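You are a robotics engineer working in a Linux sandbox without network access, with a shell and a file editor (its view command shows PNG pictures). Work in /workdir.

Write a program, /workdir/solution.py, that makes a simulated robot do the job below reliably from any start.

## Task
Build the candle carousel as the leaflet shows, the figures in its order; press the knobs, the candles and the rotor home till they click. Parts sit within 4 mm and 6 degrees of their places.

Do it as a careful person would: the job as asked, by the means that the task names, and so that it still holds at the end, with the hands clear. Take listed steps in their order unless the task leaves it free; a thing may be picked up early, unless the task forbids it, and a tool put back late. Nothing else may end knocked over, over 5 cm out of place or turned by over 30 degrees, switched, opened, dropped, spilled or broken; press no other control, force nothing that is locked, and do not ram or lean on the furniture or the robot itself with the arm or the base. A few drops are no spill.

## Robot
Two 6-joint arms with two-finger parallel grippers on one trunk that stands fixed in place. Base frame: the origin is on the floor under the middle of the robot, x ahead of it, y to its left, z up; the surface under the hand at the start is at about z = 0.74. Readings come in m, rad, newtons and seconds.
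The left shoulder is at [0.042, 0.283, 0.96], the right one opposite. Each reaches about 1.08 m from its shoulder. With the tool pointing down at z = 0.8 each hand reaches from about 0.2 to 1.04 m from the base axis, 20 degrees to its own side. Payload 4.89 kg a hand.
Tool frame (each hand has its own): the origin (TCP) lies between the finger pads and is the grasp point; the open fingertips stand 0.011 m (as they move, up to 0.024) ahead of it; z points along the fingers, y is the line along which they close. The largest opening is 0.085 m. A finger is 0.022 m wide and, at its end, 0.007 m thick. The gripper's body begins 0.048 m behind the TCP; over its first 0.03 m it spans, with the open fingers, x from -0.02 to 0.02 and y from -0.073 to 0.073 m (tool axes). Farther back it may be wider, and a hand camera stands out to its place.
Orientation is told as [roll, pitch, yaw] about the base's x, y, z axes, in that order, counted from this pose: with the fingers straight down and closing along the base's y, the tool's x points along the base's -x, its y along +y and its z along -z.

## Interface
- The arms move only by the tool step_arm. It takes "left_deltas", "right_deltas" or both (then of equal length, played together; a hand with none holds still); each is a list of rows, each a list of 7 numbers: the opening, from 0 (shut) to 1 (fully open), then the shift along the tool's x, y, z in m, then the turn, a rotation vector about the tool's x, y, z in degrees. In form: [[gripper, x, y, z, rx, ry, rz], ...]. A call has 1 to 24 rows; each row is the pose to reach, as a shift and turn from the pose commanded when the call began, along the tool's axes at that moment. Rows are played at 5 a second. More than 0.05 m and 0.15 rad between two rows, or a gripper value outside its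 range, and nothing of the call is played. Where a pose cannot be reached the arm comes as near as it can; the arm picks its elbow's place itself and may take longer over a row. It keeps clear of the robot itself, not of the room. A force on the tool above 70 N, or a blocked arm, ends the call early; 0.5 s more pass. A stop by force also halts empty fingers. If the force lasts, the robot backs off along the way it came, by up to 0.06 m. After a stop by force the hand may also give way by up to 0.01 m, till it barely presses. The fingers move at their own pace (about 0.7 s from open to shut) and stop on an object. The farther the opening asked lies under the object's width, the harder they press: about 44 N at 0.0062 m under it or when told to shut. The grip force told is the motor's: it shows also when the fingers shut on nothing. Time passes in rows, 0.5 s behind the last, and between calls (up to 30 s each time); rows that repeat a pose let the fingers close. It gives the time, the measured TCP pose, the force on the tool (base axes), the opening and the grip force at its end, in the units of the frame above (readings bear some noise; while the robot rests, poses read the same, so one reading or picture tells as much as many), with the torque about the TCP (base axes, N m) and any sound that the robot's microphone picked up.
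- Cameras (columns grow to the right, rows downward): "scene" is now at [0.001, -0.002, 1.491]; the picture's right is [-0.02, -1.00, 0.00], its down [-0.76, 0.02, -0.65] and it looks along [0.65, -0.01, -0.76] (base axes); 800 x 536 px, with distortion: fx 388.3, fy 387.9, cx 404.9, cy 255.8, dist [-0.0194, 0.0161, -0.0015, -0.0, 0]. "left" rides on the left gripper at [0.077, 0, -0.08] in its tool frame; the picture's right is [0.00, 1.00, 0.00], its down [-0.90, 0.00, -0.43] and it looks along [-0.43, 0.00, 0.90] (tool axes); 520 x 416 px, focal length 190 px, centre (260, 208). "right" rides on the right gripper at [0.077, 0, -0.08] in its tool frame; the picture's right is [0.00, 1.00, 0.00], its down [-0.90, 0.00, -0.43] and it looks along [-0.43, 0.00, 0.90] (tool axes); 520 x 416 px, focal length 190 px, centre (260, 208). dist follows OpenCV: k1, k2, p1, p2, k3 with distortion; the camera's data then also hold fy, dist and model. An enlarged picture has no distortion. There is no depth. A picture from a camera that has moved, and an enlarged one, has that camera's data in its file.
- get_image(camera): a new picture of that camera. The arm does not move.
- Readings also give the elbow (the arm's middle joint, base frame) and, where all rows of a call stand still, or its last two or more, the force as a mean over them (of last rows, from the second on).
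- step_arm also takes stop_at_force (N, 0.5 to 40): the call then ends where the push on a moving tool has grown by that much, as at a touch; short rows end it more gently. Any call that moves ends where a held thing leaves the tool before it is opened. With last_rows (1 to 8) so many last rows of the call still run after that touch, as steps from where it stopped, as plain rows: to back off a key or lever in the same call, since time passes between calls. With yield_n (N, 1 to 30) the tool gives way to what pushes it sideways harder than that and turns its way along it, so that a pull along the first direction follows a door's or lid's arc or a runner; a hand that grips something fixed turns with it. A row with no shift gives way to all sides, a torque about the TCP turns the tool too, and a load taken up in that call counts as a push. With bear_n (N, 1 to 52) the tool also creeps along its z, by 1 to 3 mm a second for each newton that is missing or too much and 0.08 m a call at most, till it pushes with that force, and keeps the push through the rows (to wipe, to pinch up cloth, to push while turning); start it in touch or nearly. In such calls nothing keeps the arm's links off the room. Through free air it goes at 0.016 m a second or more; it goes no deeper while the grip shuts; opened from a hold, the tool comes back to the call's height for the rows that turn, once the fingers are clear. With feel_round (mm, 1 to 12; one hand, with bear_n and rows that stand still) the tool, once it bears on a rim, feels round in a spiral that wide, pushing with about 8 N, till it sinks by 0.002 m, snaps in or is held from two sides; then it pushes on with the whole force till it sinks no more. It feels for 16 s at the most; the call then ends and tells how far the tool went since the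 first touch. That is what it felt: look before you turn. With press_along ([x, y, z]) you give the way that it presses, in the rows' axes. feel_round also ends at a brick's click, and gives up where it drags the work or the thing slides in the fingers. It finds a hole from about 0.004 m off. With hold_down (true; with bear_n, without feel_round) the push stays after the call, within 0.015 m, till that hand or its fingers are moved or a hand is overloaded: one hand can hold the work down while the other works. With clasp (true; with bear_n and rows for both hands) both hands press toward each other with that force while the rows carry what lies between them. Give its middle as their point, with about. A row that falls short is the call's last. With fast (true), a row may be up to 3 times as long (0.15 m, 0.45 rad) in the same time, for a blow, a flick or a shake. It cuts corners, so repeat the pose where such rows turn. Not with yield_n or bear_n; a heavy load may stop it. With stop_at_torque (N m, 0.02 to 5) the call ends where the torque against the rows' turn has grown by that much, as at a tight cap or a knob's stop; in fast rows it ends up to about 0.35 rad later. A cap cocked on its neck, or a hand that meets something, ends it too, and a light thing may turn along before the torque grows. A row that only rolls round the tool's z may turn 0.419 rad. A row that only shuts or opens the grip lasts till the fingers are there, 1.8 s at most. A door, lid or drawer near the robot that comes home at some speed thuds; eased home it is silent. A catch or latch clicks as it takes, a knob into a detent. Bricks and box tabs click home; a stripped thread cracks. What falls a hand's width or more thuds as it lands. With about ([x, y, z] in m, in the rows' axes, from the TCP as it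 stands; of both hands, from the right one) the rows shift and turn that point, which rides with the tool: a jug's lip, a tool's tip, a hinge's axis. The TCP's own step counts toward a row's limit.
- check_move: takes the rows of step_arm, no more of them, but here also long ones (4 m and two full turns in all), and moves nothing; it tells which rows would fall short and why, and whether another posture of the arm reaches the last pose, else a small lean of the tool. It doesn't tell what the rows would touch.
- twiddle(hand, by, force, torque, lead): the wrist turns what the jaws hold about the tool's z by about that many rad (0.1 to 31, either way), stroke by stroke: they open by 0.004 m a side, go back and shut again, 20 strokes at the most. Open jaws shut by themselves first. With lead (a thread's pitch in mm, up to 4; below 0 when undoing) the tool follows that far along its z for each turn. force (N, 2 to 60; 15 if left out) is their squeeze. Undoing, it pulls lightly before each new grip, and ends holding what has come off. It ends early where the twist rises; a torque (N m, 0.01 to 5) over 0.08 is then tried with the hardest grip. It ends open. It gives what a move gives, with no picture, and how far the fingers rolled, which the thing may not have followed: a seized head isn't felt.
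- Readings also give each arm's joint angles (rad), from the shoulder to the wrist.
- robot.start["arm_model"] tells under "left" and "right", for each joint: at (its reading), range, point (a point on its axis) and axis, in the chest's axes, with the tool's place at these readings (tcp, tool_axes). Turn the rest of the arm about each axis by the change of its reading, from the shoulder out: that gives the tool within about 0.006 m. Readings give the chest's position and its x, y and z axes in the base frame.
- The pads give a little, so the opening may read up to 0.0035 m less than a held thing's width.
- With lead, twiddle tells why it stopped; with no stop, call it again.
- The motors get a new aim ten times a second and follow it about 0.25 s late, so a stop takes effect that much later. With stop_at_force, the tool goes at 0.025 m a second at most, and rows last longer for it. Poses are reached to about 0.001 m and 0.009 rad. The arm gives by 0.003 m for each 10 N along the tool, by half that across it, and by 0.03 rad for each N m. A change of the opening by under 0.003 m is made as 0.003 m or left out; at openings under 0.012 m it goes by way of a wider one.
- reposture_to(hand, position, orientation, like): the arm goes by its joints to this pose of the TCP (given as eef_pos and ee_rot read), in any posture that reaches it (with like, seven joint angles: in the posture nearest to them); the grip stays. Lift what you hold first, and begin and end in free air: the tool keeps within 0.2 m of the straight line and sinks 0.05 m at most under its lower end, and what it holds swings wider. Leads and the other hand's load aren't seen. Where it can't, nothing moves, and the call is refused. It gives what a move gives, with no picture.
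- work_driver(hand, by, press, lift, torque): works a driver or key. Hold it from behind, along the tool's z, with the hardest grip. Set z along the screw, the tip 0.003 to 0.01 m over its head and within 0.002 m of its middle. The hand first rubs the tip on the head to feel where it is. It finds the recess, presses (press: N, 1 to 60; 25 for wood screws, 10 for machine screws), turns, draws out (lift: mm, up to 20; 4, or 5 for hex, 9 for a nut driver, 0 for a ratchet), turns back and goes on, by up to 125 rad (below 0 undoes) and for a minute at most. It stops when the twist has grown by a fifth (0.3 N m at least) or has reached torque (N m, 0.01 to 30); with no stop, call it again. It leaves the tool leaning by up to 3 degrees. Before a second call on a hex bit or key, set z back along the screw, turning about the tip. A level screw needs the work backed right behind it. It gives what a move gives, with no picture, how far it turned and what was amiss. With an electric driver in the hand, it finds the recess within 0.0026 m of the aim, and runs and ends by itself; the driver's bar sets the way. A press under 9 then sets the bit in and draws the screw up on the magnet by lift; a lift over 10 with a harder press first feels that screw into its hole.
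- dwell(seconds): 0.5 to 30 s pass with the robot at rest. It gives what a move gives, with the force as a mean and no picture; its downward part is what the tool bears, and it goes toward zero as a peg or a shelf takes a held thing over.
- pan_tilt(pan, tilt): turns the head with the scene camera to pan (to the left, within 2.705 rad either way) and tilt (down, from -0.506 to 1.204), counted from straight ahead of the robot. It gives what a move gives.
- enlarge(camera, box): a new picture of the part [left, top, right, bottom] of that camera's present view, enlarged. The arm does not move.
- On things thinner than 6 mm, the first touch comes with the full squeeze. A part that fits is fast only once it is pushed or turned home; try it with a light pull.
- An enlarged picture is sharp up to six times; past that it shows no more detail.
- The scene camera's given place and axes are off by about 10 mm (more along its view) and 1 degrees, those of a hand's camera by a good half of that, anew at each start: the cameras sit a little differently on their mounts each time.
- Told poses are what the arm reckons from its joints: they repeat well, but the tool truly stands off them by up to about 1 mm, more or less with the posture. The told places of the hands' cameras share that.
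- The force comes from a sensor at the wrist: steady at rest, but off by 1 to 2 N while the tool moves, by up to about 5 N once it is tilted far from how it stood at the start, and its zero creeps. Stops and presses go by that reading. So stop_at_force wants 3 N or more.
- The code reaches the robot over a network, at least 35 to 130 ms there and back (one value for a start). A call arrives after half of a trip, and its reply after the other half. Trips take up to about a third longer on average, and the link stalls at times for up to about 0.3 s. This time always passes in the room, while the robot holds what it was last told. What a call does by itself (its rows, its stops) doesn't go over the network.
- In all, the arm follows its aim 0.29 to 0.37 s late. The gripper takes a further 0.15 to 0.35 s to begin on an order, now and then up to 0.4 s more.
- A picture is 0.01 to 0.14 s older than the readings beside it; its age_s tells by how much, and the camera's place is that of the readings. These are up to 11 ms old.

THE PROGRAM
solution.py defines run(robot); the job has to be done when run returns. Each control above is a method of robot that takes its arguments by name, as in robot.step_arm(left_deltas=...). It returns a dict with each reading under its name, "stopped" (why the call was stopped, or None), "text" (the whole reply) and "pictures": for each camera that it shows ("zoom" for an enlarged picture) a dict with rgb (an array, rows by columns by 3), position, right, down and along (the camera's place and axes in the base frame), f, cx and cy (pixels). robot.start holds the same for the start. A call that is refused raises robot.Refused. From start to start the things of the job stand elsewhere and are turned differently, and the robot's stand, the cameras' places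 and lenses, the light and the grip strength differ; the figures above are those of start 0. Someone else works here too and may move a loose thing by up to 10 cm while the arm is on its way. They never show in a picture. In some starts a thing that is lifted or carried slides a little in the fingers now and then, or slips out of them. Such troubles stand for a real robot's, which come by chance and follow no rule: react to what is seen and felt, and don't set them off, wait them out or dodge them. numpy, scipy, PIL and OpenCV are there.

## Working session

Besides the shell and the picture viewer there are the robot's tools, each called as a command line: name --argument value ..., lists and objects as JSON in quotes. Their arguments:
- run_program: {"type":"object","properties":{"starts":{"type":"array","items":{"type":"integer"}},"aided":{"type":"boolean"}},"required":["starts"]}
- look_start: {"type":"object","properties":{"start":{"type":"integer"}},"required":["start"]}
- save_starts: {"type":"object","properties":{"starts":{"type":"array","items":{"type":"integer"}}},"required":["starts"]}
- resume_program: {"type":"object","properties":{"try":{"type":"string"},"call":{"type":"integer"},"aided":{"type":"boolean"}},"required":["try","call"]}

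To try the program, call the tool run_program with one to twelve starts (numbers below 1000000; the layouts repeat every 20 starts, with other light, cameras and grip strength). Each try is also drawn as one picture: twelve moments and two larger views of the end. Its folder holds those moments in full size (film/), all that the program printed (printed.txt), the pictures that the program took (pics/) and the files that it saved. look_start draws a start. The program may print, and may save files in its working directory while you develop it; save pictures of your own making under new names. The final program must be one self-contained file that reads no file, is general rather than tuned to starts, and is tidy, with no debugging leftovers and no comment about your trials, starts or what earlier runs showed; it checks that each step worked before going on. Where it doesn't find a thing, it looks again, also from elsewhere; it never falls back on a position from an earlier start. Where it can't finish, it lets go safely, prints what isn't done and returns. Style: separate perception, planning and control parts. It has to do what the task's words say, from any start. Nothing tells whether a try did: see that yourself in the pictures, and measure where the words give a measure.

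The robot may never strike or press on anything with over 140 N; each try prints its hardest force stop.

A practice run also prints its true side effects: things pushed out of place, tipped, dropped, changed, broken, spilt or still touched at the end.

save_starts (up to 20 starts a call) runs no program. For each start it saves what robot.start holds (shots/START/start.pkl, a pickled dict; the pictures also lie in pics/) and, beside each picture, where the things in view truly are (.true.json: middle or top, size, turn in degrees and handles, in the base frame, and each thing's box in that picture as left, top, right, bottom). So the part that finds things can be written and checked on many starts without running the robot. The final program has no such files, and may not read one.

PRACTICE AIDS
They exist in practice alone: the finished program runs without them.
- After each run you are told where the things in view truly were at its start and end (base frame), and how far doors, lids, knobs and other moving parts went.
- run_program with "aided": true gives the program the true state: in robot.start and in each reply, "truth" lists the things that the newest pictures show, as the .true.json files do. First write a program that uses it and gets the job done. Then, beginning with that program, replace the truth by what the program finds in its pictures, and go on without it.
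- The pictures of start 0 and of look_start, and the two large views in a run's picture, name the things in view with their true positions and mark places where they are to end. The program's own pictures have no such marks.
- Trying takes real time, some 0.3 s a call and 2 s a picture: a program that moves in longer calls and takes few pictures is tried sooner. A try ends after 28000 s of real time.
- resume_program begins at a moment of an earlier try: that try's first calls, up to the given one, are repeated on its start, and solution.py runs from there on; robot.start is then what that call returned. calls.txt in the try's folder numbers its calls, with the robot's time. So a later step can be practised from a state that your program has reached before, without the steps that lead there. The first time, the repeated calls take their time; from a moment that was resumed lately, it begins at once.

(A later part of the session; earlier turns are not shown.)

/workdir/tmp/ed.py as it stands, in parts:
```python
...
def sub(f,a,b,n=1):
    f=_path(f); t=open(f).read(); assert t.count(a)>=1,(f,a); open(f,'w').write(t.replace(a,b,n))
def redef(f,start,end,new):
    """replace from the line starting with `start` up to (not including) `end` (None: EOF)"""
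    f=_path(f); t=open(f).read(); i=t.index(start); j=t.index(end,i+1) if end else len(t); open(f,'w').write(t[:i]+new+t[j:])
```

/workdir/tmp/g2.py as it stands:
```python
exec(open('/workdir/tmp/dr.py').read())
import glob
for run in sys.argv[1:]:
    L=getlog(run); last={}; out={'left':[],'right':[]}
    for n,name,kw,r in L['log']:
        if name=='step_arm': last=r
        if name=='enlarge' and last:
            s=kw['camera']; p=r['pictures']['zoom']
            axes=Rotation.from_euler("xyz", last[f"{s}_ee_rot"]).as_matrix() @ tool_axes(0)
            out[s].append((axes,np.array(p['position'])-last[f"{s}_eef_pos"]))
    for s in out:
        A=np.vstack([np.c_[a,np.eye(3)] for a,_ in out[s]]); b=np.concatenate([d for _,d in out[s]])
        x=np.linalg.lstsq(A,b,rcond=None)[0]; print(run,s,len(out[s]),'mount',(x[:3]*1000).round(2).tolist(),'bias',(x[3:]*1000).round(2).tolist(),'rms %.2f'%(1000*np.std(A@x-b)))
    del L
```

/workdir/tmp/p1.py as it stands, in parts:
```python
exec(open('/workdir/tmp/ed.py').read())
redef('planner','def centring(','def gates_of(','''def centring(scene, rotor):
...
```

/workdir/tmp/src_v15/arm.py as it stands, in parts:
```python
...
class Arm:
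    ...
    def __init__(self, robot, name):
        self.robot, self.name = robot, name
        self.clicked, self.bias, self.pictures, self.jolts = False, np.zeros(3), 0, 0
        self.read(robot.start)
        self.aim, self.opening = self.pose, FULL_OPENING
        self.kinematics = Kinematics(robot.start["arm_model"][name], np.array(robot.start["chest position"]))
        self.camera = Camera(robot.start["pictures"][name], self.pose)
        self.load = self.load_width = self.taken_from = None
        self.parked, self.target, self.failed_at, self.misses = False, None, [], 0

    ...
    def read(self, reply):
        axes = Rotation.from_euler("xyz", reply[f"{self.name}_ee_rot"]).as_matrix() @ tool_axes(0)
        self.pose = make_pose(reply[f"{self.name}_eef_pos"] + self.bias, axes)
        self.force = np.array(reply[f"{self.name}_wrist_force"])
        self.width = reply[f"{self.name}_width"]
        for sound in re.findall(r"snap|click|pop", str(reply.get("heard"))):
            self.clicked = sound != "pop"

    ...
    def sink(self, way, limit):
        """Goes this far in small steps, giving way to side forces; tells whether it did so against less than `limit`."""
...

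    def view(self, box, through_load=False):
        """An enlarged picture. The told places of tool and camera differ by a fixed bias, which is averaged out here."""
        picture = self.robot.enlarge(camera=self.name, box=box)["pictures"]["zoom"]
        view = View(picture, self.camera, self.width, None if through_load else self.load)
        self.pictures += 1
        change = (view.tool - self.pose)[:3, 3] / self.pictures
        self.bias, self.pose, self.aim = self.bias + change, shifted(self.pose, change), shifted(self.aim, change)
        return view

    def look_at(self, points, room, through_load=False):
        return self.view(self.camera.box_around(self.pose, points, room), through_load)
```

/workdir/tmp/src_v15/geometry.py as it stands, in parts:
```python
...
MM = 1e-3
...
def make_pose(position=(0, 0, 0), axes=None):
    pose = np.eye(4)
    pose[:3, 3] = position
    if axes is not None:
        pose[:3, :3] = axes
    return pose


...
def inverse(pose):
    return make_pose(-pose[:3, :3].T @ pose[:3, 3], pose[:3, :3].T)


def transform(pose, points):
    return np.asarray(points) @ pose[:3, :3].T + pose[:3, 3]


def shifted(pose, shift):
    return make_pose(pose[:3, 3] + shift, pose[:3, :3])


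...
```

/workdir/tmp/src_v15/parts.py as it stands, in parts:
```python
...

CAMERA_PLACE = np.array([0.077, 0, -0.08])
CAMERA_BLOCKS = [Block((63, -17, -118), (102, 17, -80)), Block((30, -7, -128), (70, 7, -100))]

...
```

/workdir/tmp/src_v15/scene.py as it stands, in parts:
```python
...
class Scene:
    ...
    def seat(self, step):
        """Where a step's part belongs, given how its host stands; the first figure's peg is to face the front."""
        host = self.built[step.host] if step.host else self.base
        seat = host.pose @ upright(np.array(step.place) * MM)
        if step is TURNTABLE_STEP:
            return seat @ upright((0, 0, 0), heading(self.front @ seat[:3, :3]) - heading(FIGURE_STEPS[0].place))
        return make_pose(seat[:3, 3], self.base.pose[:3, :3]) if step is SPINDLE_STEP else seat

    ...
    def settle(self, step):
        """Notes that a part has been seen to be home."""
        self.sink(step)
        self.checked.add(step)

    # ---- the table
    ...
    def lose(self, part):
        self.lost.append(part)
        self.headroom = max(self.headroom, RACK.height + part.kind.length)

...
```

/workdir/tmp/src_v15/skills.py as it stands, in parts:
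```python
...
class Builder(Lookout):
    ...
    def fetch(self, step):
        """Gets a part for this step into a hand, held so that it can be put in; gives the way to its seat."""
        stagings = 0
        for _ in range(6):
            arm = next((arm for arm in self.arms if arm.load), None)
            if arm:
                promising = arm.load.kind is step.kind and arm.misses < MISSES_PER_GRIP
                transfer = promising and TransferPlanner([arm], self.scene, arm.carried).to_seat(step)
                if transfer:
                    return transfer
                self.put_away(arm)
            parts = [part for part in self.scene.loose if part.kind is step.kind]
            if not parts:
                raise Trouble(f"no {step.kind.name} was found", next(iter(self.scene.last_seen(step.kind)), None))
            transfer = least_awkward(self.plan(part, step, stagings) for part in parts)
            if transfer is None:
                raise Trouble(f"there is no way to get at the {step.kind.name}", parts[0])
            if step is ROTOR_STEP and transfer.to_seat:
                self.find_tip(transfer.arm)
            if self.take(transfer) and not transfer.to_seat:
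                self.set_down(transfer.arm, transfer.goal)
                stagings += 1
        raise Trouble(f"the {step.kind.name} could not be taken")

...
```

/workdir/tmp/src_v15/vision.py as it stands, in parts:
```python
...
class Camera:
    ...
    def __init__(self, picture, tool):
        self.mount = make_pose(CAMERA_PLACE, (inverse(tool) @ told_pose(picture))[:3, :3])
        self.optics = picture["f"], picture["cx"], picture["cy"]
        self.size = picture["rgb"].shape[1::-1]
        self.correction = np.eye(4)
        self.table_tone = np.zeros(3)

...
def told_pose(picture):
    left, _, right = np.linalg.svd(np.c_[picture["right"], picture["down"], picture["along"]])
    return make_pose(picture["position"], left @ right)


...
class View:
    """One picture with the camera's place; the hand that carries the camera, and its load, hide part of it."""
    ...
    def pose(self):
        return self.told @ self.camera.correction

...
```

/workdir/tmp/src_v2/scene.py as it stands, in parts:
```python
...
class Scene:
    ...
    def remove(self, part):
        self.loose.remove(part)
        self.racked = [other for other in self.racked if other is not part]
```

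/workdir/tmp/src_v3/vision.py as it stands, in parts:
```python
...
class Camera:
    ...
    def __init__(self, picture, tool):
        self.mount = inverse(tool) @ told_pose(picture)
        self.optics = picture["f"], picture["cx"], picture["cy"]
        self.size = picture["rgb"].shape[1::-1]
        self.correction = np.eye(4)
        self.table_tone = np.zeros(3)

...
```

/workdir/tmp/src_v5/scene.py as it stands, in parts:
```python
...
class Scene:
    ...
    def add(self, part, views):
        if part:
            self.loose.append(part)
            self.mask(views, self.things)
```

```bash
cd /workdir && sed -n 1,320p src/planner.py
```

```text
from kinematics import *
# ======================================================================================
# Planning, part 2: free room and routes.
# ======================================================================================

LINK_RADIUS = 0.045
WRIST_RADIUS, WRIST_START, WRIST_END = 0.039, -0.096, -0.2
SIGHT_LINE = np.linspace((0.077, 0, -0.08), (0.02, 0, -0.005), 10)
TOUCHING = 0.5 * MM
TRAVEL_ROOM = 12 * MM
DETOURS = ((0.6, 0.1, 1.08), (0.5, 0.25, 1.15), (0.6, 0.1, 1.22), (0.7, 0.3, 1.15))


def rows_along(corners, stride, swing=0.13):
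    """Poses from the first corner through the others, at most `stride` m and `swing` rad apart."""
    poses = []
    for start, end in zip(corners, corners[1:]):
        step = inverse(start) @ end
        count = int(max(np.linalg.norm(step[:3, 3]) / stride, np.linalg.norm(turn_vector(step[:3, :3])) / swing)) + 1
        poses += [between(start, end, (k + 1) / count) for k in range(count)]
    return poses


def at_height(pose, height):
    return shifted(pose, UP * (height - pose[2, 3]))


def hand_angles(tool):
    return Rotation.from_matrix(tool[:3, :3] @ tool_axes(0)).as_euler("ZXY")


def strays(planned, tool):
    """Whether a tool pose lies too far from the planned one for the plan to hold."""
    return np.any(np.linalg.norm(offset(planned, tool).reshape(2, 3), axis=1) > (6 * MM, 8 * DEG))


def righted(tool):
    """A pose somewhat higher, with the fingers straight down."""
    return make_pose(tool[:3, 3] + UP * 0.06, tool_axes(hand_angles(tool)[0]))


def glides(start, end):
    """Straight ways between two tool poses, with the hand turning the short and the long way round."""
    first, last = hand_angles(start), hand_angles(end)
    short = wrap(last - first)
    for change in (short, short - (np.copysign(2 * np.pi, short[0]), 0, 0)):
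        count = int(max(np.linalg.norm((end - start)[:3, 3]) / 0.035, np.linalg.norm(change) / 0.125)) + 1
        yield [make_pose((start + share * (end - start))[:3, 3],
                         Rotation.from_euler("ZXY", first + share * change).as_matrix() @ tool_axes(0))
               for share in np.linspace(0, 1, count + 1)]


class Room:
    """The free room for one arm with a given opening and load (a thing in the tool's frame).

    headroom: how far the hand has to stay over the floor.
    """

    def __init__(self, obstacles, floor, kinematics, opening, load=None, headroom=0.0):
        self.obstacles, self.floor, self.kinematics, self.headroom = obstacles, floor, kinematics, headroom
        blocks, extras = zip(*hand_blocks(round(opening, 3)))
        self.middles, self.halves = np.array([(block.middle, block.half) for block in blocks]).transpose(1, 0, 2)
        self.vertices = np.array([block.vertices for block in blocks])
        self.extras = np.array([*extras, 4 * MM, 15 * MM])
        self.load = None if load is None else load.cloud[::len(load.cloud) // 200 + 1]

    def gaps(self, tool, links, reaching_down):
        """How far each piece of the hand, the wrist and the arm stays from everything else.

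        Fingers that are `reaching_down` may end close over the table or over a thing.
        """
        near = self.obstacles.query_ball_point(transform(tool, (0, 0, -0.085)), 0.15)
        points = np.vstack([self.obstacles.data[near], UP * 9])
        local = transform(inverse(tool), points)
        soles = transform(tool, self.vertices)[..., 2].min(axis=1)
        excess = np.maximum(np.abs(local[:, None] - self.middles) - self.halves, 0)
        distances = np.sqrt(np.einsum("ijk,ijk->ij", excess, excess))
        finger = (self.extras[:-2] == 0) & reaching_down
        distances[finger & (points[:, 2:] < soles - TOUCHING)] = 1
        hand = np.minimum(distances.min(axis=0), np.where(finger, 1, soles - self.floor - self.headroom))
        wrist = np.hypot(np.maximum(np.hypot(*local[:, :2].T) - WRIST_RADIUS, 0),
                         local[:, 2] - np.clip(local[:, 2], WRIST_END, WRIST_START)).min()
        arm = min(self.obstacles.query(links, distance_upper_bound=0.1)[0].min(), links[:, 2].min() - self.floor)
        return np.r_[hand, wrist, arm - LINK_RADIUS]

    def is_blind(self, tool):
        """Whether something stands between the camera and the fingers."""
        return self.obstacles.query(transform(tool, SIGHT_LINE), distance_upper_bound=9 * MM)[0].min() < np.inf

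    def crowding(self, tool):
        """A cost that grows as the arm comes close to things or to its limits; infinite if it meets either."""
        posture = self.kinematics.posture(tool)
        if posture is None:
            return np.inf
        gaps = self.gaps(tool, posture[1], True)
        if gaps.min() < TOUCHING:
            return np.inf
        strain = 3 * np.exp(-self.kinematics.leeway(posture[0]) / 0.05)
        return np.exp((self.extras - gaps) / (3 * MM)).sum() + strain + 1.5 * self.is_blind(tool)

    def is_roomy(self, tool):
        """Whether the arm and its load stay well clear of everything."""
        posture = self.kinematics.posture(tool)
        if posture is None:
            return False
        if self.load is not None:
            load = transform(tool, self.load)
            gap = min(self.obstacles.query(load, distance_upper_bound=0.05)[0].min(), load[:, 2].min() - self.floor)
            if gap < 1.5 * TRAVEL_ROOM:
                return False
        return np.all(self.gaps(tool, posture[1], False) > TRAVEL_ROOM + self.extras)

    def lookouts(self, tool, rise):
        """The lowest roomy pose at least `rise` over this one, and two beside it for a look from both sides."""
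        for height in tool[2, 3] + rise + np.arange(0, 0.3, 0.015):
            top = at_height(tool, height)
            if self.is_roomy(top):
                for sides in ((-1, 1), (-2, 0), (2, 0)):
                    poses = [shifted(top, side * 0.035 * tool[:3, 1]) for side in sides]
                    if all(self.is_roomy(between(top, pose, share)) for pose in poses for share in (0.5, 1)):
                        return top, poses
        return None

    def tops(self, tool):
        """The roomy poses that are reached by going straight up from this one, which may be among things."""
        shaft = (shifted(tool, UP * rise) for rise in np.arange(0, 0.4, 0.012))
        shaft = itertools.dropwhile(lambda pose: not self.is_roomy(pose), shaft)
        shaft = itertools.takewhile(lambda pose: self.crowding(pose) < np.inf, shaft)
        return list(filter(self.is_roomy, list(shaft)[::3]))

    def glide(self, starts, ends):
        """The lowest straight and roomy way from one of the starts to one of the ends, or None.

        It lingers at both ends, so that the arm cuts no corner.
        """
        for start, end in sorted(itertools.product(starts, ends), key=lambda pair: pair[0][2, 3] + pair[1][2, 3]):
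            for poses in glides(start, end):
                postures = [self.kinematics.posture(pose) for pose in poses]
                if None in postures or np.abs(np.diff([joints for joints, _ in postures], axis=0)).max() > 0.6:
                    continue
                if all(map(self.is_roomy, poses)):
                    return [start, start, *poses, end, end]
        return None

    def route(self, start, goal):
        """Poses that lead up from the start, across and down to the goal, if need be by detours; or None."""
        exits, entries = self.tops(start), self.tops(goal)
        if not (exits and entries):
            return None
        stations = [exits, [righted(exits[0])], [righted(entries[0])], entries]
        stations += [[make_pose((x, self.kinematics.side * y, z), tool_axes(0))] for x, y, z in DETOURS]
        detours = range(4, len(stations))
        leg = functools.cache(lambda first, second: self.glide(stations[first], stations[second]))
        for vias in ((), (1,), (2,), (1, 2), *((k,) for k in detours), *((1, k, 2) for k in detours)):
            pairs = list(zip((0, *vias), (*vias, 3)))
            if all(leg(*pair) for pair in pairs):
                return [*(pose for pair in pairs for pose in leg(*pair)), goal]
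        return None


# ======================================================================================
# Planning, part 3: how to hold a part so that it can be both taken and put in.
# ======================================================================================

GRASP_PLAY = 10 * MM
RELEASE_PLAY = 7 * MM
TIP_ROOM = 1.5 * MM
LOOK_RISE = 0.06
AWKWARD = 3.0
SPINS = np.arange(0, 360, 15) * DEG
HANDY_AREA = np.array([(0.38, -0.4), (0.74, 0.4)])
HANDY_REACH = 0.48


@dataclass
class Grip:
    """Where a part is held: its width there and the height of the pads' lowest corner on it (mm).

    tilts: the angles (degrees) that the fingers may make with its axis when it stands;
    lower_soles: where else it may be held when it lies.
    """
    width: float
    sole: float
    tilts: tuple = (0, 15, 30, -15)
    lower_soles: tuple = ()

    def tool_pose(self, tilt, inset=None):
        """The tool's pose in the part's frame; the part's axis passes `inset` mm inside that corner."""
        inset = np.interp(abs(tilt), (0, 15, 40), (11, 6, 4)) if inset is None else inset
        axes, side = tool_axes(0, tilt * DEG), np.copysign(1, tilt)
        corner = np.array([-side * inset, 0, self.sole]) * MM
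        return make_pose(corner - axes @ (side * 11 * MM, 0, finger_reach(self.width * MM)), axes)


FIGURE_GRIP = Grip(24, 2, (0, 15, 25, 35, 45, -15, -30))
GRIPS = {BEARING: Grip(20, 8), SPINDLE: Grip(6, 130, lower_soles=(100, 70, 40)), TURNTABLE: Grip(17.5, 7.5, (35, 42, 50)),
         GNOME: FIGURE_GRIP, SNOWMAN: FIGURE_GRIP, FIR: FIGURE_GRIP, POST: Grip(16.5, 88, lower_soles=(62, 36)),
         CROSSBAR: Grip(24, 2, (0, 15, -15)), KNOB: Grip(18, 2), CANDLE: Grip(14, 34, lower_soles=(20,)),
         ROTOR: Grip(16, 24, (0, 15, -15))}


@dataclass(eq=False)
class Grasp:
    """The tool's pose in a part's frame as the fingers shut (`pick`) and once they have it (`hold`).

    slant: how much wider the part is between the fingers before they have turned it flush.
    """
    pick: np.ndarray
    hold: np.ndarray
    width: float
    cost: float
    slant: float = 0.0

    @property
    def opening(self):
        return self.width + self.slant + GRASP_PLAY

    @property
    def is_endwise(self):
        return abs(self.hold[2, 1]) > 0.7


def off_the_table(part, tool, width):
    """A tool pose in the part's frame, drawn back till the open fingers clear the table; and by how much."""
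    corners = np.vstack([block.vertices for block, extra in hand_blocks(round(width + GRASP_PLAY, 3)) if not extra])
    world = part.pose @ tool
    sunk = part.cloud[:, 2].min() + TIP_ROOM - transform(world, corners)[:, 2].min()
    back = max(sunk, 0) / max(-world[2, 2], 1e-3)
    return tool @ make_pose(-back * UP), back


def width_between_pads(kind, tool):
    x, y, z = transform(inverse(tool), kind.cloud).T
    return 2 * np.abs(y[(np.abs(x) < 11 * MM) & (z < finger_reach(0))]).max(initial=0)


def standing_grasps(grip):
    """From any side. An upright hand is liked, with the camera on the side that sees the work."""
    for tilt, spin in itertools.product(grip.tilts, SPINS):
        hold = upright((0, 0, 0), spin) @ grip.tool_pose(tilt)
        yield Grasp(hold, hold, grip.width * MM, 0.4 * (tilt < 0) + 0.006 * abs(tilt))


def headstand_grasps(part):
    """So far aslant that the part can be laid on its side."""
    over = make_pose(UP * part.kind.height, END_OVER_END)
    for grasp in standing_grasps(replace(GRIPS[part.kind], sole=3, tilts=(45, -45))):
        yield replace(grasp, pick=over @ grasp.pick, hold=over @ grasp.hold)


def bar_grasps(part):
    """Across the middle of the bar; if the hand leans aside, the bar tips flush with the pads."""
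    grip = GRIPS[part.kind]
    for tilt, spin, roll in itertools.product(grip.tilts, (0, np.pi), (0, -4, 4, -8, 8)):
        tipped = make_pose(axes=turn([roll * DEG, 0, 0]))
        pick, _ = off_the_table(part, tipped @ upright((0, 0, 0), spin) @ grip.tool_pose(tilt), grip.width * MM)
        yield Grasp(pick, inverse(tipped) @ pick, grip.width * MM, 0.4 * (tilt < 0) + 0.01 * abs(tilt) + 0.15 * abs(roll))


def lying_grasps(part):
    """Across a part that lies on its side, with the fingers as deep as the table lets them."""
    grip, down = GRIPS[part.kind], heading(-part.pose[2, :2])
    for rank, sole in enumerate((grip.sole, *grip.lower_soles)):
        height = transform(part.pose, UP * (sole + 11) * MM)[2] - part.cloud[:, 2].min()
        depth = np.clip(height / MM, grip.width / 2, max(grip.width / 2, 9)) - TIP_ROOM / MM
        for tilt, side, roll in itertools.product((90, 80, 70, 60, 45), (1, -1), (0, -8, 8, -15, 15)):
            tool = replace(grip, sole=sole).tool_pose(side * tilt, 22 * np.cos(tilt * DEG) - depth)
            tool = upright((0, 0, 0), down + (90 - 90 * side + roll) * DEG) @ tool
            hold, back = off_the_table(part, tool, grip.width * MM)
            bite = depth - back / MM
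            cost = 0.4 * (side < 0) + 0.012 * (90 - tilt) + 0.3 * back / MM + 0.1 * rank + 4 * np.exp(-bite / 1.8)
            if bite > 2:
                yield Grasp(hold, hold, grip.width * MM, cost)


def endwise_grasps(part):
    """A short part that lies on its side, by its two ends: good only for moving it over the table."""
    for tilt, yaw in itertools.product((0, 15, 30, -15, -30), (-np.pi / 2, np.pi / 2)):
        axes = tool_axes(heading(part.pose[:3, 2]) + yaw, tilt * DEG)
        hold, _ = off_the_table(part, inverse(part.pose) @ make_pose(part.middle, axes), part.kind.height)
        yield Grasp(hold, hold, part.kind.height, 0.5 + 0.02 * abs(tilt))


def freeing_grasps(part):
    """Anywhere across a part that lies close beside something, even askew: good only for moving it over the table."""
    kind, along = part.kind, unit(part.pose[:3, 2] * (1, 1, 0))
    twists = [(0, 0), (15, 0), (-15, 0), (0, 15), (0, -15)] + [(0, 35), (0, -35)] * int(kind.height < 0.07)
    spots = np.linspace(3 * MM, kind.height - 3 * MM, int(kind.height / 0.013) + 2)
    for spot, tilt, yaw, (roll, skew) in itertools.product(spots, (0, 20, -20, 40, -40), (0, np.pi), twists):
        axes, point = turn(along * roll * DEG) @ tool_axes(heading(along) + yaw, tilt * DEG), make_pose(spot * UP)
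        hold = inverse(part.pose) @ make_pose(transform(part.pose, spot * UP) - 0.014 * axes[:, 2], axes)
        askew = point @ make_pose(axes=turn(part.pose[2, :3] * skew * DEG)) @ inverse(point)
        hold, _ = off_the_table(part, hold, width_between_pads(kind, hold))
        width = width_between_pads(kind, hold)
        if transform(inverse(hold), spot * UP)[2] < finger_reach(width) - 1.5 * MM:
            cost = 0.5 + 0.01 * abs(tilt) + 0.02 * abs(roll) + 0.06 * abs(skew) + 10 * abs(spot - kind.height / 2)
            yield Grasp(askew @ hold, hold, width, cost, max(width_between_pads(kind, askew @ hold) - width, 0))


def prying_grasps(part):
    """From more sides and more aslant, for a part that stands close beside something."""
    grip = GRIPS[part.kind]
    for sole, tilt, spin in itertools.product((grip.sole, grip.sole + 5), range(-60, 61, 15), np.arange(0, 360, 7.5)):
        hold = upright((0, 0, 0), spin * DEG) @ replace(grip, sole=sole).tool_pose(tilt)
        yield Grasp(hold, hold, grip.width * MM, 0.5 + 0.01 * abs(tilt) + 0.1 * (sole - grip.sole))


def rough_bar_grasps(part):
    """Anywhere along a bar, and by its faces if it stands on its edge: good only for laying it out."""
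    grip, underside, side = GRIPS[CROSSBAR], np.eye(4), np.sign(part.pose[2, 1])
    if is_on_edge(part):
        grip, underside = Grip(10, 6), make_pose(np.array([0, -12 * side, 5]) * MM, turn([-side * np.pi / 2, 0, 0]))
    for along, tilt, spin in itertools.product(range(-60, 61, 20), range(-45, 46, 15), (0, np.pi)):
        hold = underside @ upright((along * MM, 0, 0), spin) @ grip.tool_pose(tilt)
        yield Grasp(hold, hold, grip.width * MM, 0.5 + 0.01 * abs(tilt) + 0.02 * abs(along))


def is_on_edge(part):
    return part.kind is CROSSBAR and abs(part.pose[2, 1]) > abs(part.pose[2, 2])
```

```bash
cd /workdir && sed -n 321,620p src/planner.py; cat tmp/st.py tmp/ed.py
```

```text
def is_on_side(part):
    """Whether a slim, round part lies."""
    return lies(part.pose) and not part.kind.symmetry


def grasps_of(part):
    if part.kind is CROSSBAR:
        return [] if is_on_edge(part) else list(bar_grasps(part))
    if stands_on_head(part.pose):
        return list(headstand_grasps(part))
    return list(lying_grasps(part) if is_on_side(part) else standing_grasps(GRIPS[part.kind]))


def stance(kind, grasp):
    """How a part is stood on the table: upright, but a bar that is held by its faces so far aslant that it falls flat."""
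    if not (kind is CROSSBAR and grasp.is_endwise):
        return np.eye(4)
    axes = turn([-np.sign(grasp.hold[1, 2]) * 50 * DEG, 0, 0])
    return make_pose(-UP * (kind.cloud @ axes[2]).min(), axes)


@dataclass(eq=False)
class Transfer:
    """A way to take a part somewhere: by which arm, held how, and to which pose."""
    part: Thing
    arm: object
    grasp: Grasp
    goal: np.ndarray
    cost: float
    to_seat: bool = False


class TransferPlanner:
    """Weighs the ways of moving one part by how near the arm comes to things at either end."""

    def __init__(self, arms, scene, part):
        self.arms, self.scene, self.part = arms, scene, part
        self.before, self.after = scene.obstacles(), scene.obstacles(part)
        self.firm = scene.obstacles(part, sway=False)
        self.known = {}

    def room(self, arm, opening, hold=None):
        """The room on the way to the part, or, given how it is held, on the way with it."""
        load = None if hold is None else Thing(self.part.kind, inverse(hold))
        return Room(self.after if load else self.before, self.scene.floor, arm.kinematics, opening, load)

    def crowding(self, arm, tool, opening):
        """What it costs to have the hand there; it may brush a swaying spindle if it has to. Failures are avoided."""
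        key = (arm, opening, (tool.round(4) + 0.0).tobytes())
            cost = Room(self.firm, self.scene.floor, arm.kinematics, opening).crowding(tool)
            if cost < np.inf and self.part.kind not in (TURNTABLE, CROSSBAR):
                cost = min(cost + AWKWARD, Room(self.after, self.scene.floor, arm.kinematics, opening).crowding(tool))
            failures = sum(np.linalg.norm(offset(pose, tool) / np.repeat((0.03, 0.4), 3)) < 1 for pose in arm.failed_at)
            self.known[key] = cost + 2 * failures

    def shaft(self, arm, tool, opening, rise, hold=None):
        """The lookout over a pose, and what the way down from there adds to the pose's crowding."""
        key = (arm, opening, (tool.round(4) + 0.0).tobytes(), rise)
            top, _ = self.room(arm, opening, hold).lookouts(tool, rise) or (None, None)
            self.known[key] = top, np.inf
            if top is not None:
                way = top[2, 3] - tool[2, 3]
                worst = max(self.crowding(arm, shifted(tool, UP * up), opening) for up in np.arange(0, way, 0.012))
                self.known[key] = top, worst - self.crowding(arm, tool, opening) + 2 * way

    def options(self, grasps, goals_for):
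        for arm, grasp in itertools.product(self.arms, grasps):
            pick = self.part.pose @ grasp.pick
            taking = 0 if arm.load else grasp.cost + arm.effort + self.crowding(arm, pick, grasp.opening)
            for goal in goals_for(grasp) if taking < np.inf else ():
                place = goal @ grasp.hold
                swing = np.arccos(np.clip((np.sum(pick[:3, :3] * place[:3, :3]) - 1) / 2, -1, 1))
                cost = taking + self.crowding(arm, place, grasp.width + RELEASE_PLAY) + 0.12 * swing
                if cost < np.inf:
                    yield Transfer(self.part, arm, grasp, goal, cost)

    def best(self, grasps, goals_for, rise):
        """The best transfer with a clear route, coming in at least `rise` over one of a grasp's goals; or None."""
        best, routes_left = None, 25
        for option in sorted(self.options(grasps, goals_for), key=lambda option: option.cost):
            if not routes_left or best and best.cost < option.cost + 0.6:
                break
            arm, grasp, pick = option.arm, option.grasp, self.part.pose @ option.grasp.pick
            opening = grasp.opening
            above_pick, taking = (pick, 0) if arm.load else self.shaft(arm, pick, opening, LOOK_RISE)
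            above_goal, leaving = self.shaft(arm, option.goal @ grasp.hold, grasp.width + RELEASE_PLAY, rise, grasp.hold)
            option.cost += taking + leaving
            if option.cost < (best.cost if best else np.inf):
                routes_left -= 1
                if (self.room(arm, grasp.width, grasp.hold).route(pick, above_goal)
                        and (arm.load or self.room(arm, opening).route(arm.aim, above_pick))):
                    best = option
        return best

    def grasps(self):
        """The grasps to choose from: just the present one if the part is in a hand."""
        arm = self.arms[0]
        return [Grasp(inverse(arm.load.pose), inverse(arm.load.pose), arm.width, 0.0)] if arm.load else grasps_of(self.part)

    def to_seat(self, step):
        seat, period = self.scene.seat(step), {TURNTABLE: 8, CROSSBAR: 12, ROTOR: 3}.get(step.kind, 1)
        if step is not TURNTABLE_STEP:
            seat = seat @ upright((0, 0, 0), heading((inverse(seat) @ self.scene.base.pose)[:3, 0]))
        goals = [seat @ upright((0, 0, 0), yaw) for yaw in SPINS[::period]]
        grasps = [grasp for grasp in self.grasps()
                  if not grasp.is_endwise and (step not in FIGURE_STEPS or shows_the_peg(grasp))]
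        transfer = self.best(grasps, lambda grasp: goals, rise_for(step))
        return transfer and replace(transfer, to_seat=True)

    def open_places(self):
        """Three places on the table that have the most room and lie handy for an arm, best first."""
        part, places = self.part, self.scene.places
        places = places[np.all((places[:, :2] > HANDY_AREA[0]) & (places[:, :2] < HANDY_AREA[1]), axis=1)]
        reach = np.min([np.linalg.norm((places - arm.kinematics.root)[:, :2], axis=1) for arm in self.arms], axis=0)
        room = np.minimum(cKDTree(self.after.data[:, :2]).query(places[:, :2])[0], part.kind.length / 2 + 0.11)
        merits = room - 0.05 * np.linalg.norm(places - part.middle, axis=1) - 0.6 * np.maximum(HANDY_REACH - reach, 0)
        for _ in range(3):
            place = places[merits.argmax()]
            merits[np.linalg.norm(places - place, axis=1) < 0.12] = -np.inf
            yield place

    def to_open_place(self, step=None):
        """A transfer that stands the part up in an open place, or else lays it there so that it is handy to take."""
        part, places = self.part, [np.array([upright(place, yaw) for yaw in SPINS]) for place in self.open_places()]

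        def stood_by(grasps):
            return least_awkward(self.stood_at(goals, grasps, step) for goals in places)

        stood = None if stays_lying(part) else stood_by(self.grasps())
        if is_on_side(part) or stays_lying(part):
            return stood if stood and stood.cost < 2.5 * AWKWARD else least_awkward(map(self.laid_at, places)) or stood
        if stood or self.arms[0].load:
            return stood
        return stood_by(list(rough_bar_grasps(part) if part.kind is CROSSBAR else prying_grasps(part)))

    def stood_at(self, goals, grasps, step):
        """A transfer that stands the part at one of these goals; the way on to a step's seat counts in its cost."""
        transfer = self.best(grasps, lambda grasp: goals @ stance(self.part.kind, grasp), LOOK_RISE)
        if not (transfer and step) or lies(transfer.goal):
            return transfer
        onward = TransferPlanner(self.arms, self.scene, Thing(self.part.kind, transfer.goal)).to_seat(step)
        return onward and replace(transfer, cost=transfer.cost + onward.cost)

    def laid_at(self, goals):
        """A transfer that lays the part on its side at the handiest of these goals, rolled so that the hand is on top."""
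        troubles = np.minimum([self.trouble_taking(goal) for goal in goals], 10 * AWKWARD)
        goals = goals[troubles < troubles.min() + 1] @ lying_pose(self.part.kind)

        def goals_for(grasp):
            return goals @ upright((0, 0, 0), -heading(grasp.hold[:3, 2]))

        on_side = not self.arms[0].load and lies(self.part.pose) and not stands_on_head(self.part.pose)
        endwise = list(endwise_grasps(self.part)) if on_side and self.part.kind in (KNOB, BEARING, SNOWMAN) else []
        transfer = self.best(self.grasps() + endwise, goals_for, LOOK_RISE)
        if on_side and not transfer:
            transfer = self.best(list(freeing_grasps(self.part)), goals_for, LOOK_RISE)
        return transfer and replace(transfer, cost=transfer.cost + troubles.min() + 1)

    def trouble_taking(self, goal):
        """How crowded a hand is that takes the part, once it lies there, aslant enough to bring it upright."""
        kind, grip = self.part.kind, GRIPS[self.part.kind]
        tool = goal @ lying_pose(kind) @ grip.tool_pose(70 if stays_lying(self.part) else 45)
        return min(self.crowding(arm, shifted(tool, UP * 5 * MM), grip.width * MM + GRASP_PLAY) for arm in self.arms)

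    def up_again(self):
        """A transfer that takes a keeled-over spindle by its top and swings it up till it leans as it does at rest."""
        pose = self.part.pose
        swing = turn(unit(np.cross(pose[:3, 2], UP)) * (lean_of(pose) - RESTING_LEAN))
        goal = make_pose(transform(self.scene.seat(BEARING_STEP), np.array(SPINDLE_STEP.place) * MM), swing @ pose[:3, :3])
        grasps = [grasp for grasp in standing_grasps(GRIPS[SPINDLE]) if abs((pose @ grasp.pick)[2, 1]) < 0.1]
        return self.best(grasps, lambda grasp: [goal], LOOK_RISE)

    def in_place(self):
        """A transfer that takes hold of the part and leaves it where it is."""
        return self.best(grasps_of(self.part), lambda grasp: [self.part.pose], LOOK_RISE)

    def onto_top(self):
        """An arm, and the pose in which its shut fingertips rest on the part's top; or None."""
        top = transform(self.part.pose, UP * (self.part.kind.height + finger_reach(0)))
        options = itertools.product(self.arms, (make_pose(top, tool_axes(yaw)) for yaw in SPINS))
        costs = [(self.crowding(arm, tool, 0) + arm.effort, arm, tool) for arm, tool in options]
        for cost, arm, tool in sorted(costs, key=lambda option: option[0]):
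            if cost < np.inf and self.room(arm, 0).route(arm.aim, shifted(tool, UP * 0.02)):
                return arm, tool
        return None


def least_awkward(transfers):
    """The first of these transfers that is not awkward, else the least awkward one; or None."""
    awkward = []
    for transfer in filter(None, transfers):
        if transfer.cost < AWKWARD:
            return transfer
        awkward.append(transfer)
    return min(awkward, key=lambda transfer: transfer.cost, default=None)


def rise_for(step):
    """How high over its seat a part is brought for a look."""
    return step.depth * MM + 0.04


def shows_the_peg(grasp):
    """Whether the hand's tilt lets its camera watch the peg under a figure that is held like this."""
    return -32 * DEG < np.arctan2(-grasp.hold[2, 0], -grasp.hold[2, 2]) < 47 * DEG


def stays_lying(part):
    """Whether a part is laid, not stood, on the table: it would not stand, or is handier as it lies."""
    return part.kind in (SPINDLE, POST) or part.kind is KNOB and lies(part.pose)


# ======================================================================================
# Planning, part 4: the way down onto a seat.
# ======================================================================================

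CROSSBAR_DIP = 2.5 * DEG
RESTING_LEAN = 4.5 * DEG


def tipping(scene, figures):
    """The swing about the spindle's foot that takes the turntable to where the weight of these figures will tip it."""
    turntable, foot = scene.built[TURNTABLE_STEP].pose, make_pose(scene.built[SPINDLE_STEP].pose[:3, 3])
    heavy_side = turntable[:3, :2] @ sum(np.array(step.place[:2]) for step in figures)
    if np.linalg.norm(heavy_side) < 1:
        return np.eye(4)
    axis = unit(UP + np.tan(RESTING_LEAN) * unit(heavy_side * (1, 1, 0)))
    return foot @ make_pose(axes=turn(np.cross(turntable[:3, 2], axis))) @ inverse(foot)


def wedging(scene, spindle, side):
    """Poses of a seated spindle that shove its bearing against the ring's wall on one side, and leave it leaning there.

    A bearing that stands free in the ring may tip over under the weight of a single figure.
    """
    centre = at_height(scene.seat(BEARING_STEP), spindle[2, 3])[:3, 3]
    plumb = make_pose(centre, turn(np.cross(spindle[:3, 2], UP)) @ spindle[:3, :3])
    return [nudged(plumb, np.r_[(side * shove + UP * lift) * MM, np.cross(UP, side) * lean * DEG])
            for shove, lift, lean in ((0, 1, -2), (2.3, 1, -2), (2.3, 1, -2), (1, 0.3, 4))]


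def centring(scene, rotor):
    """Poses of a seated rotor that lift the spindle a little and set it down leaning the other way.

    Else the crossbar's play on its posts may add to the spindle's play in the crossbar.
    """
    foot, hole = (scene.seat(step)[:3, 3] for step in (SPINDLE_STEP, CROSSBAR_STEP))
    axis = unit(rotor[:3, 3] - foot)
    swing = turn(np.cross(axis, UP - 0.9 * DEG * unit(axis * (1, 1, 0))))
    swung = make_pose(hole, swing) @ make_pose(-foot - axis * (hole - foot)[2]) @ rotor
    return [shifted(pose, UP * lift * MM) for pose, lift in ((rotor, 2), (swung, 2), (swung, 2), (swung, -0.3))]


def gates_of(scene, step):
    """Where a part meets a tip or a mouth on its way down, as (pose, its own point there); and where it ends.

    The crossbar comes down aslant, so that it meets one post after the other.
    """
    seat, foot = scene.seat(step), np.zeros(3)
    if step.kind not in (TURNTABLE, CROSSBAR):
        return [(seat @ upright(UP * step.depth * MM), foot)], seat
    spindle = scene.built[SPINDLE_STEP]
    tip = transform(spindle.pose, UP * SPINDLE.height)
    if step.kind is TURNTABLE:
        seat = upright(spindle.pose[:3, 3] + np.array(step.place) * MM, heading(seat[:3, 0]))
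        return [(make_pose(tip, seat[:3, :3]), foot), (at_height(seat, tip[2] - 0.02), foot)], seat
    first, second = (transform(scene.seat(post), UP * POST.height) for post in POST_STEPS)
    seat = at_height(upright((first + second) / 2, heading(first - second)), seat[2, 3])
    aslant, holes = seat[:3, :3] @ turn([0, CROSSBAR_DIP, 0]), np.c_[SOCKET_PLACES, (0, 0)] * MM
    return [(make_pose(top - aslant @ hole, aslant), hole) for top, hole in zip((tip, first, second), (foot, *holes))], seat


class HoleSearch:
    """Where to aim next, given where a hole was expected, within what doubt, and where a part did not go in."""

    SPOTS = table_grid(np.array([(-4, -4), (4.1, 4.1)]) * MM, 0.25 * MM, 0).reshape(-1, 3)

    def __init__(self, expected, doubt):
        self.spots = self.SPOTS + expected
        self.odds = np.exp(-np.linalg.norm(self.SPOTS, axis=1) / doubt)

    def caught_from(self, spots):
        return np.exp(-(np.linalg.norm((spots[..., None, :] - self.spots)[..., :2], axis=-1) / (0.85 * MM)) ** 4)

    def rule_out(self, spot):
        self.odds *= 1 - 0.9 * self.caught_from(spot)

    def best_spot(self):
        return self.spots[np.argmax(self.caught_from(self.spots) @ self.odds)]
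# offline: exec the dev build and load a state pickle
import os,sys; os.environ['OMP_NUM_THREADS']='1'
import types
M=types.ModuleType('<run_path>'); sys.modules['<run_path>']=M
exec(compile(open('/workdir/solution.py').read(),'solution.py','exec'),M.__dict__)
globals().update({k:v for k,v in M.__dict__.items() if not k.startswith('__')})
class _PX: n=0; last=None
PX[0]=_PX()
def state(run,i):
    return U_(open('/workdir/runs/%s/state_%s.pkl'%(run,i),'rb')).load()[1]
def getlog(s): return pickle.load(open('/workdir/runs/%s/log.pkl'%s,'rb'))
def pose_at(L,n,name):
    r=[e for e in L['log'] if e[0]<=n and e[1]!='enlarge'][-1][3]
    return make_pose(r[name+'_eef_pos'],Rotation.from_euler('xyz',r[name+'_ee_rot']).as_matrix()@tool_axes(0))
Scene.refuted=[]
Scene.bystanders=cKDTree(np.zeros((0,2)))
def _path(f): return '/workdir/'+(f if '.' in f else 'src/%s.py'%f)
def sub(f,a,b,n=1):
    f=_path(f); t=open(f).read(); assert t.count(a)>=1,(f,a); open(f,'w').write(t.replace(a,b,n))
def redef(f,start,end,new):
    """replace from the line starting with `start` up to (not including) `end` (None: EOF)"""
    f=_path(f); t=open(f).read(); i=t.index(start); j=t.index(end,i+1) if end else len(t); open(f,'w').write(t[:i]+new+t[j:])
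```

```bash
cd /workdir && cat > tmp/x.py <<'EOF'
exec(open('/workdir/tmp/ed.py').read())
sub('parts',"CAMERA_PLACE = np.array([0.077, 0, -0.08])\n","")
sub('vision',"self.mount = make_pose(CAMERA_PLACE, (inverse(tool) @ told_pose(picture))[:3, :3])","self.mount = inverse(tool) @ told_pose(picture)")
sub('arm',"self.clicked, self.bias, self.pictures, self.jolts = False, np.zeros(3), 0, 0","self.clicked, self.jolts = False, 0\n        self.bias, self.sightings = np.zeros(3), [np.c_[np.zeros((3, 3)), 0.2 * np.eye(3), np.zeros(3)]]")
redef('arm',"    def view(self, box","    def look_at(",'''    def reconcile(self, picture):
        """The told places of camera and tool differ by the camera's mount and by a small bias; this refines both."""
        self.sightings.append(np.c_[self.pose[:3, :3], np.eye(3), picture["position"] - self.pose[:3, 3] + self.bias])
        rows = np.vstack(self.sightings)
        self.camera.mount[:3, 3], bias = np.linalg.lstsq(rows[:, :6], rows[:, 6], rcond=None)[0].reshape(2, 3)
        self.pose, self.aim = shifted(self.pose, bias - self.bias), shifted(self.aim, bias - self.bias)
        self.bias = bias

    def view(self, box, through_load=False):
        picture = self.robot.enlarge(camera=self.name, box=box)["pictures"]["zoom"]
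        self.reconcile(picture)
        return View(picture, self.camera, self.width, None if through_load else self.load)

''')
sub('scene','''        """Notes that a part has been seen to be home."""
        self.sink(step)
        self.checked.add(step)
''','''        """Notes that a part has been seen to be home; then no loose one can be in its place."""
        self.sink(step)
        self.checked.add(step)
        for part in self.in_the_way(step):
            self.loose.remove(part)
            self.lose(part)

    def in_the_way(self, step):
        """The loose parts of a step's kind that stand on its seat."""
        middle = transform(self.seat(step), step.kind.middle)
        return [part for part in self.loose if part.kind is step.kind and np.linalg.norm(part.middle - middle) < 15 * MM]
''')
sub('skills',"parts = [part for part in self.scene.loose if part.kind is step.kind]","parts = self.scene.in_the_way(step) or [part for part in self.scene.loose if part.kind is step.kind]")
EOF
python tmp/x.py; grep -n "CAMERA_PLACE\|\.pictures" src/*.py tmp/dev.py; ls runs/047*/log.pkl runs/045*/log.pkl; timeout 400 python tmp/g2.py 047_start91 047_start92 047_start93 047_start94 047_start95
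```

```text
runs/045_start83/log.pkl
runs/045_start84/log.pkl
runs/045_start85/log.pkl
runs/045_start86/log.pkl
runs/045_start87/log.pkl
runs/045_start88/log.pkl
runs/045_start89/log.pkl
runs/045_start90/log.pkl
runs/047_start91/log.pkl
runs/047_start92/log.pkl
runs/047_start93/log.pkl
runs/047_start94/log.pkl
runs/047_start95/log.pkl
runs/047_start96/log.pkl
runs/047_start97/log.pkl
runs/047_start98/log.pkl
047_start91 left 66 mount [76.93, 0.07, -80.01] bias [-0.04, 0.66, -0.11] rms 0.15
047_start91 right 443 mount [80.9, 0.01, -78.08] bias [0.43, -0.68, 0.51] rms 0.17
047_start92 left 57 mount [76.99, 0.02, -79.78] bias [0.1, 0.78, 0.08] rms 0.17
047_start92 right 265 mount [76.94, -0.02, -79.97] bias [0.34, -0.87, 0.63] rms 0.17
047_start93 left 144 mount [76.9, -0.02, -80.04] bias [0.33, -0.61, -0.16] rms 0.20
047_start93 right 312 mount [76.93, 0.0, -79.92] bias [-0.74, 0.43, 0.58] rms 0.18
047_start94 left 25 mount [77.03, 0.0, -79.41] bias [0.23, 0.61, 0.51] rms 0.11
047_start94 right 324 mount [76.95, -0.02, -79.9] bias [0.15, -0.7, 0.54] rms 0.18
047_start95 left 269 mount [76.92, -0.03, -79.95] bias [-0.91, 0.21, -0.11] rms 0.17
047_start95 right 44 mount [77.03, -0.13, -79.67] bias [1.07, 0.42, 1.12] rms 0.18
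```

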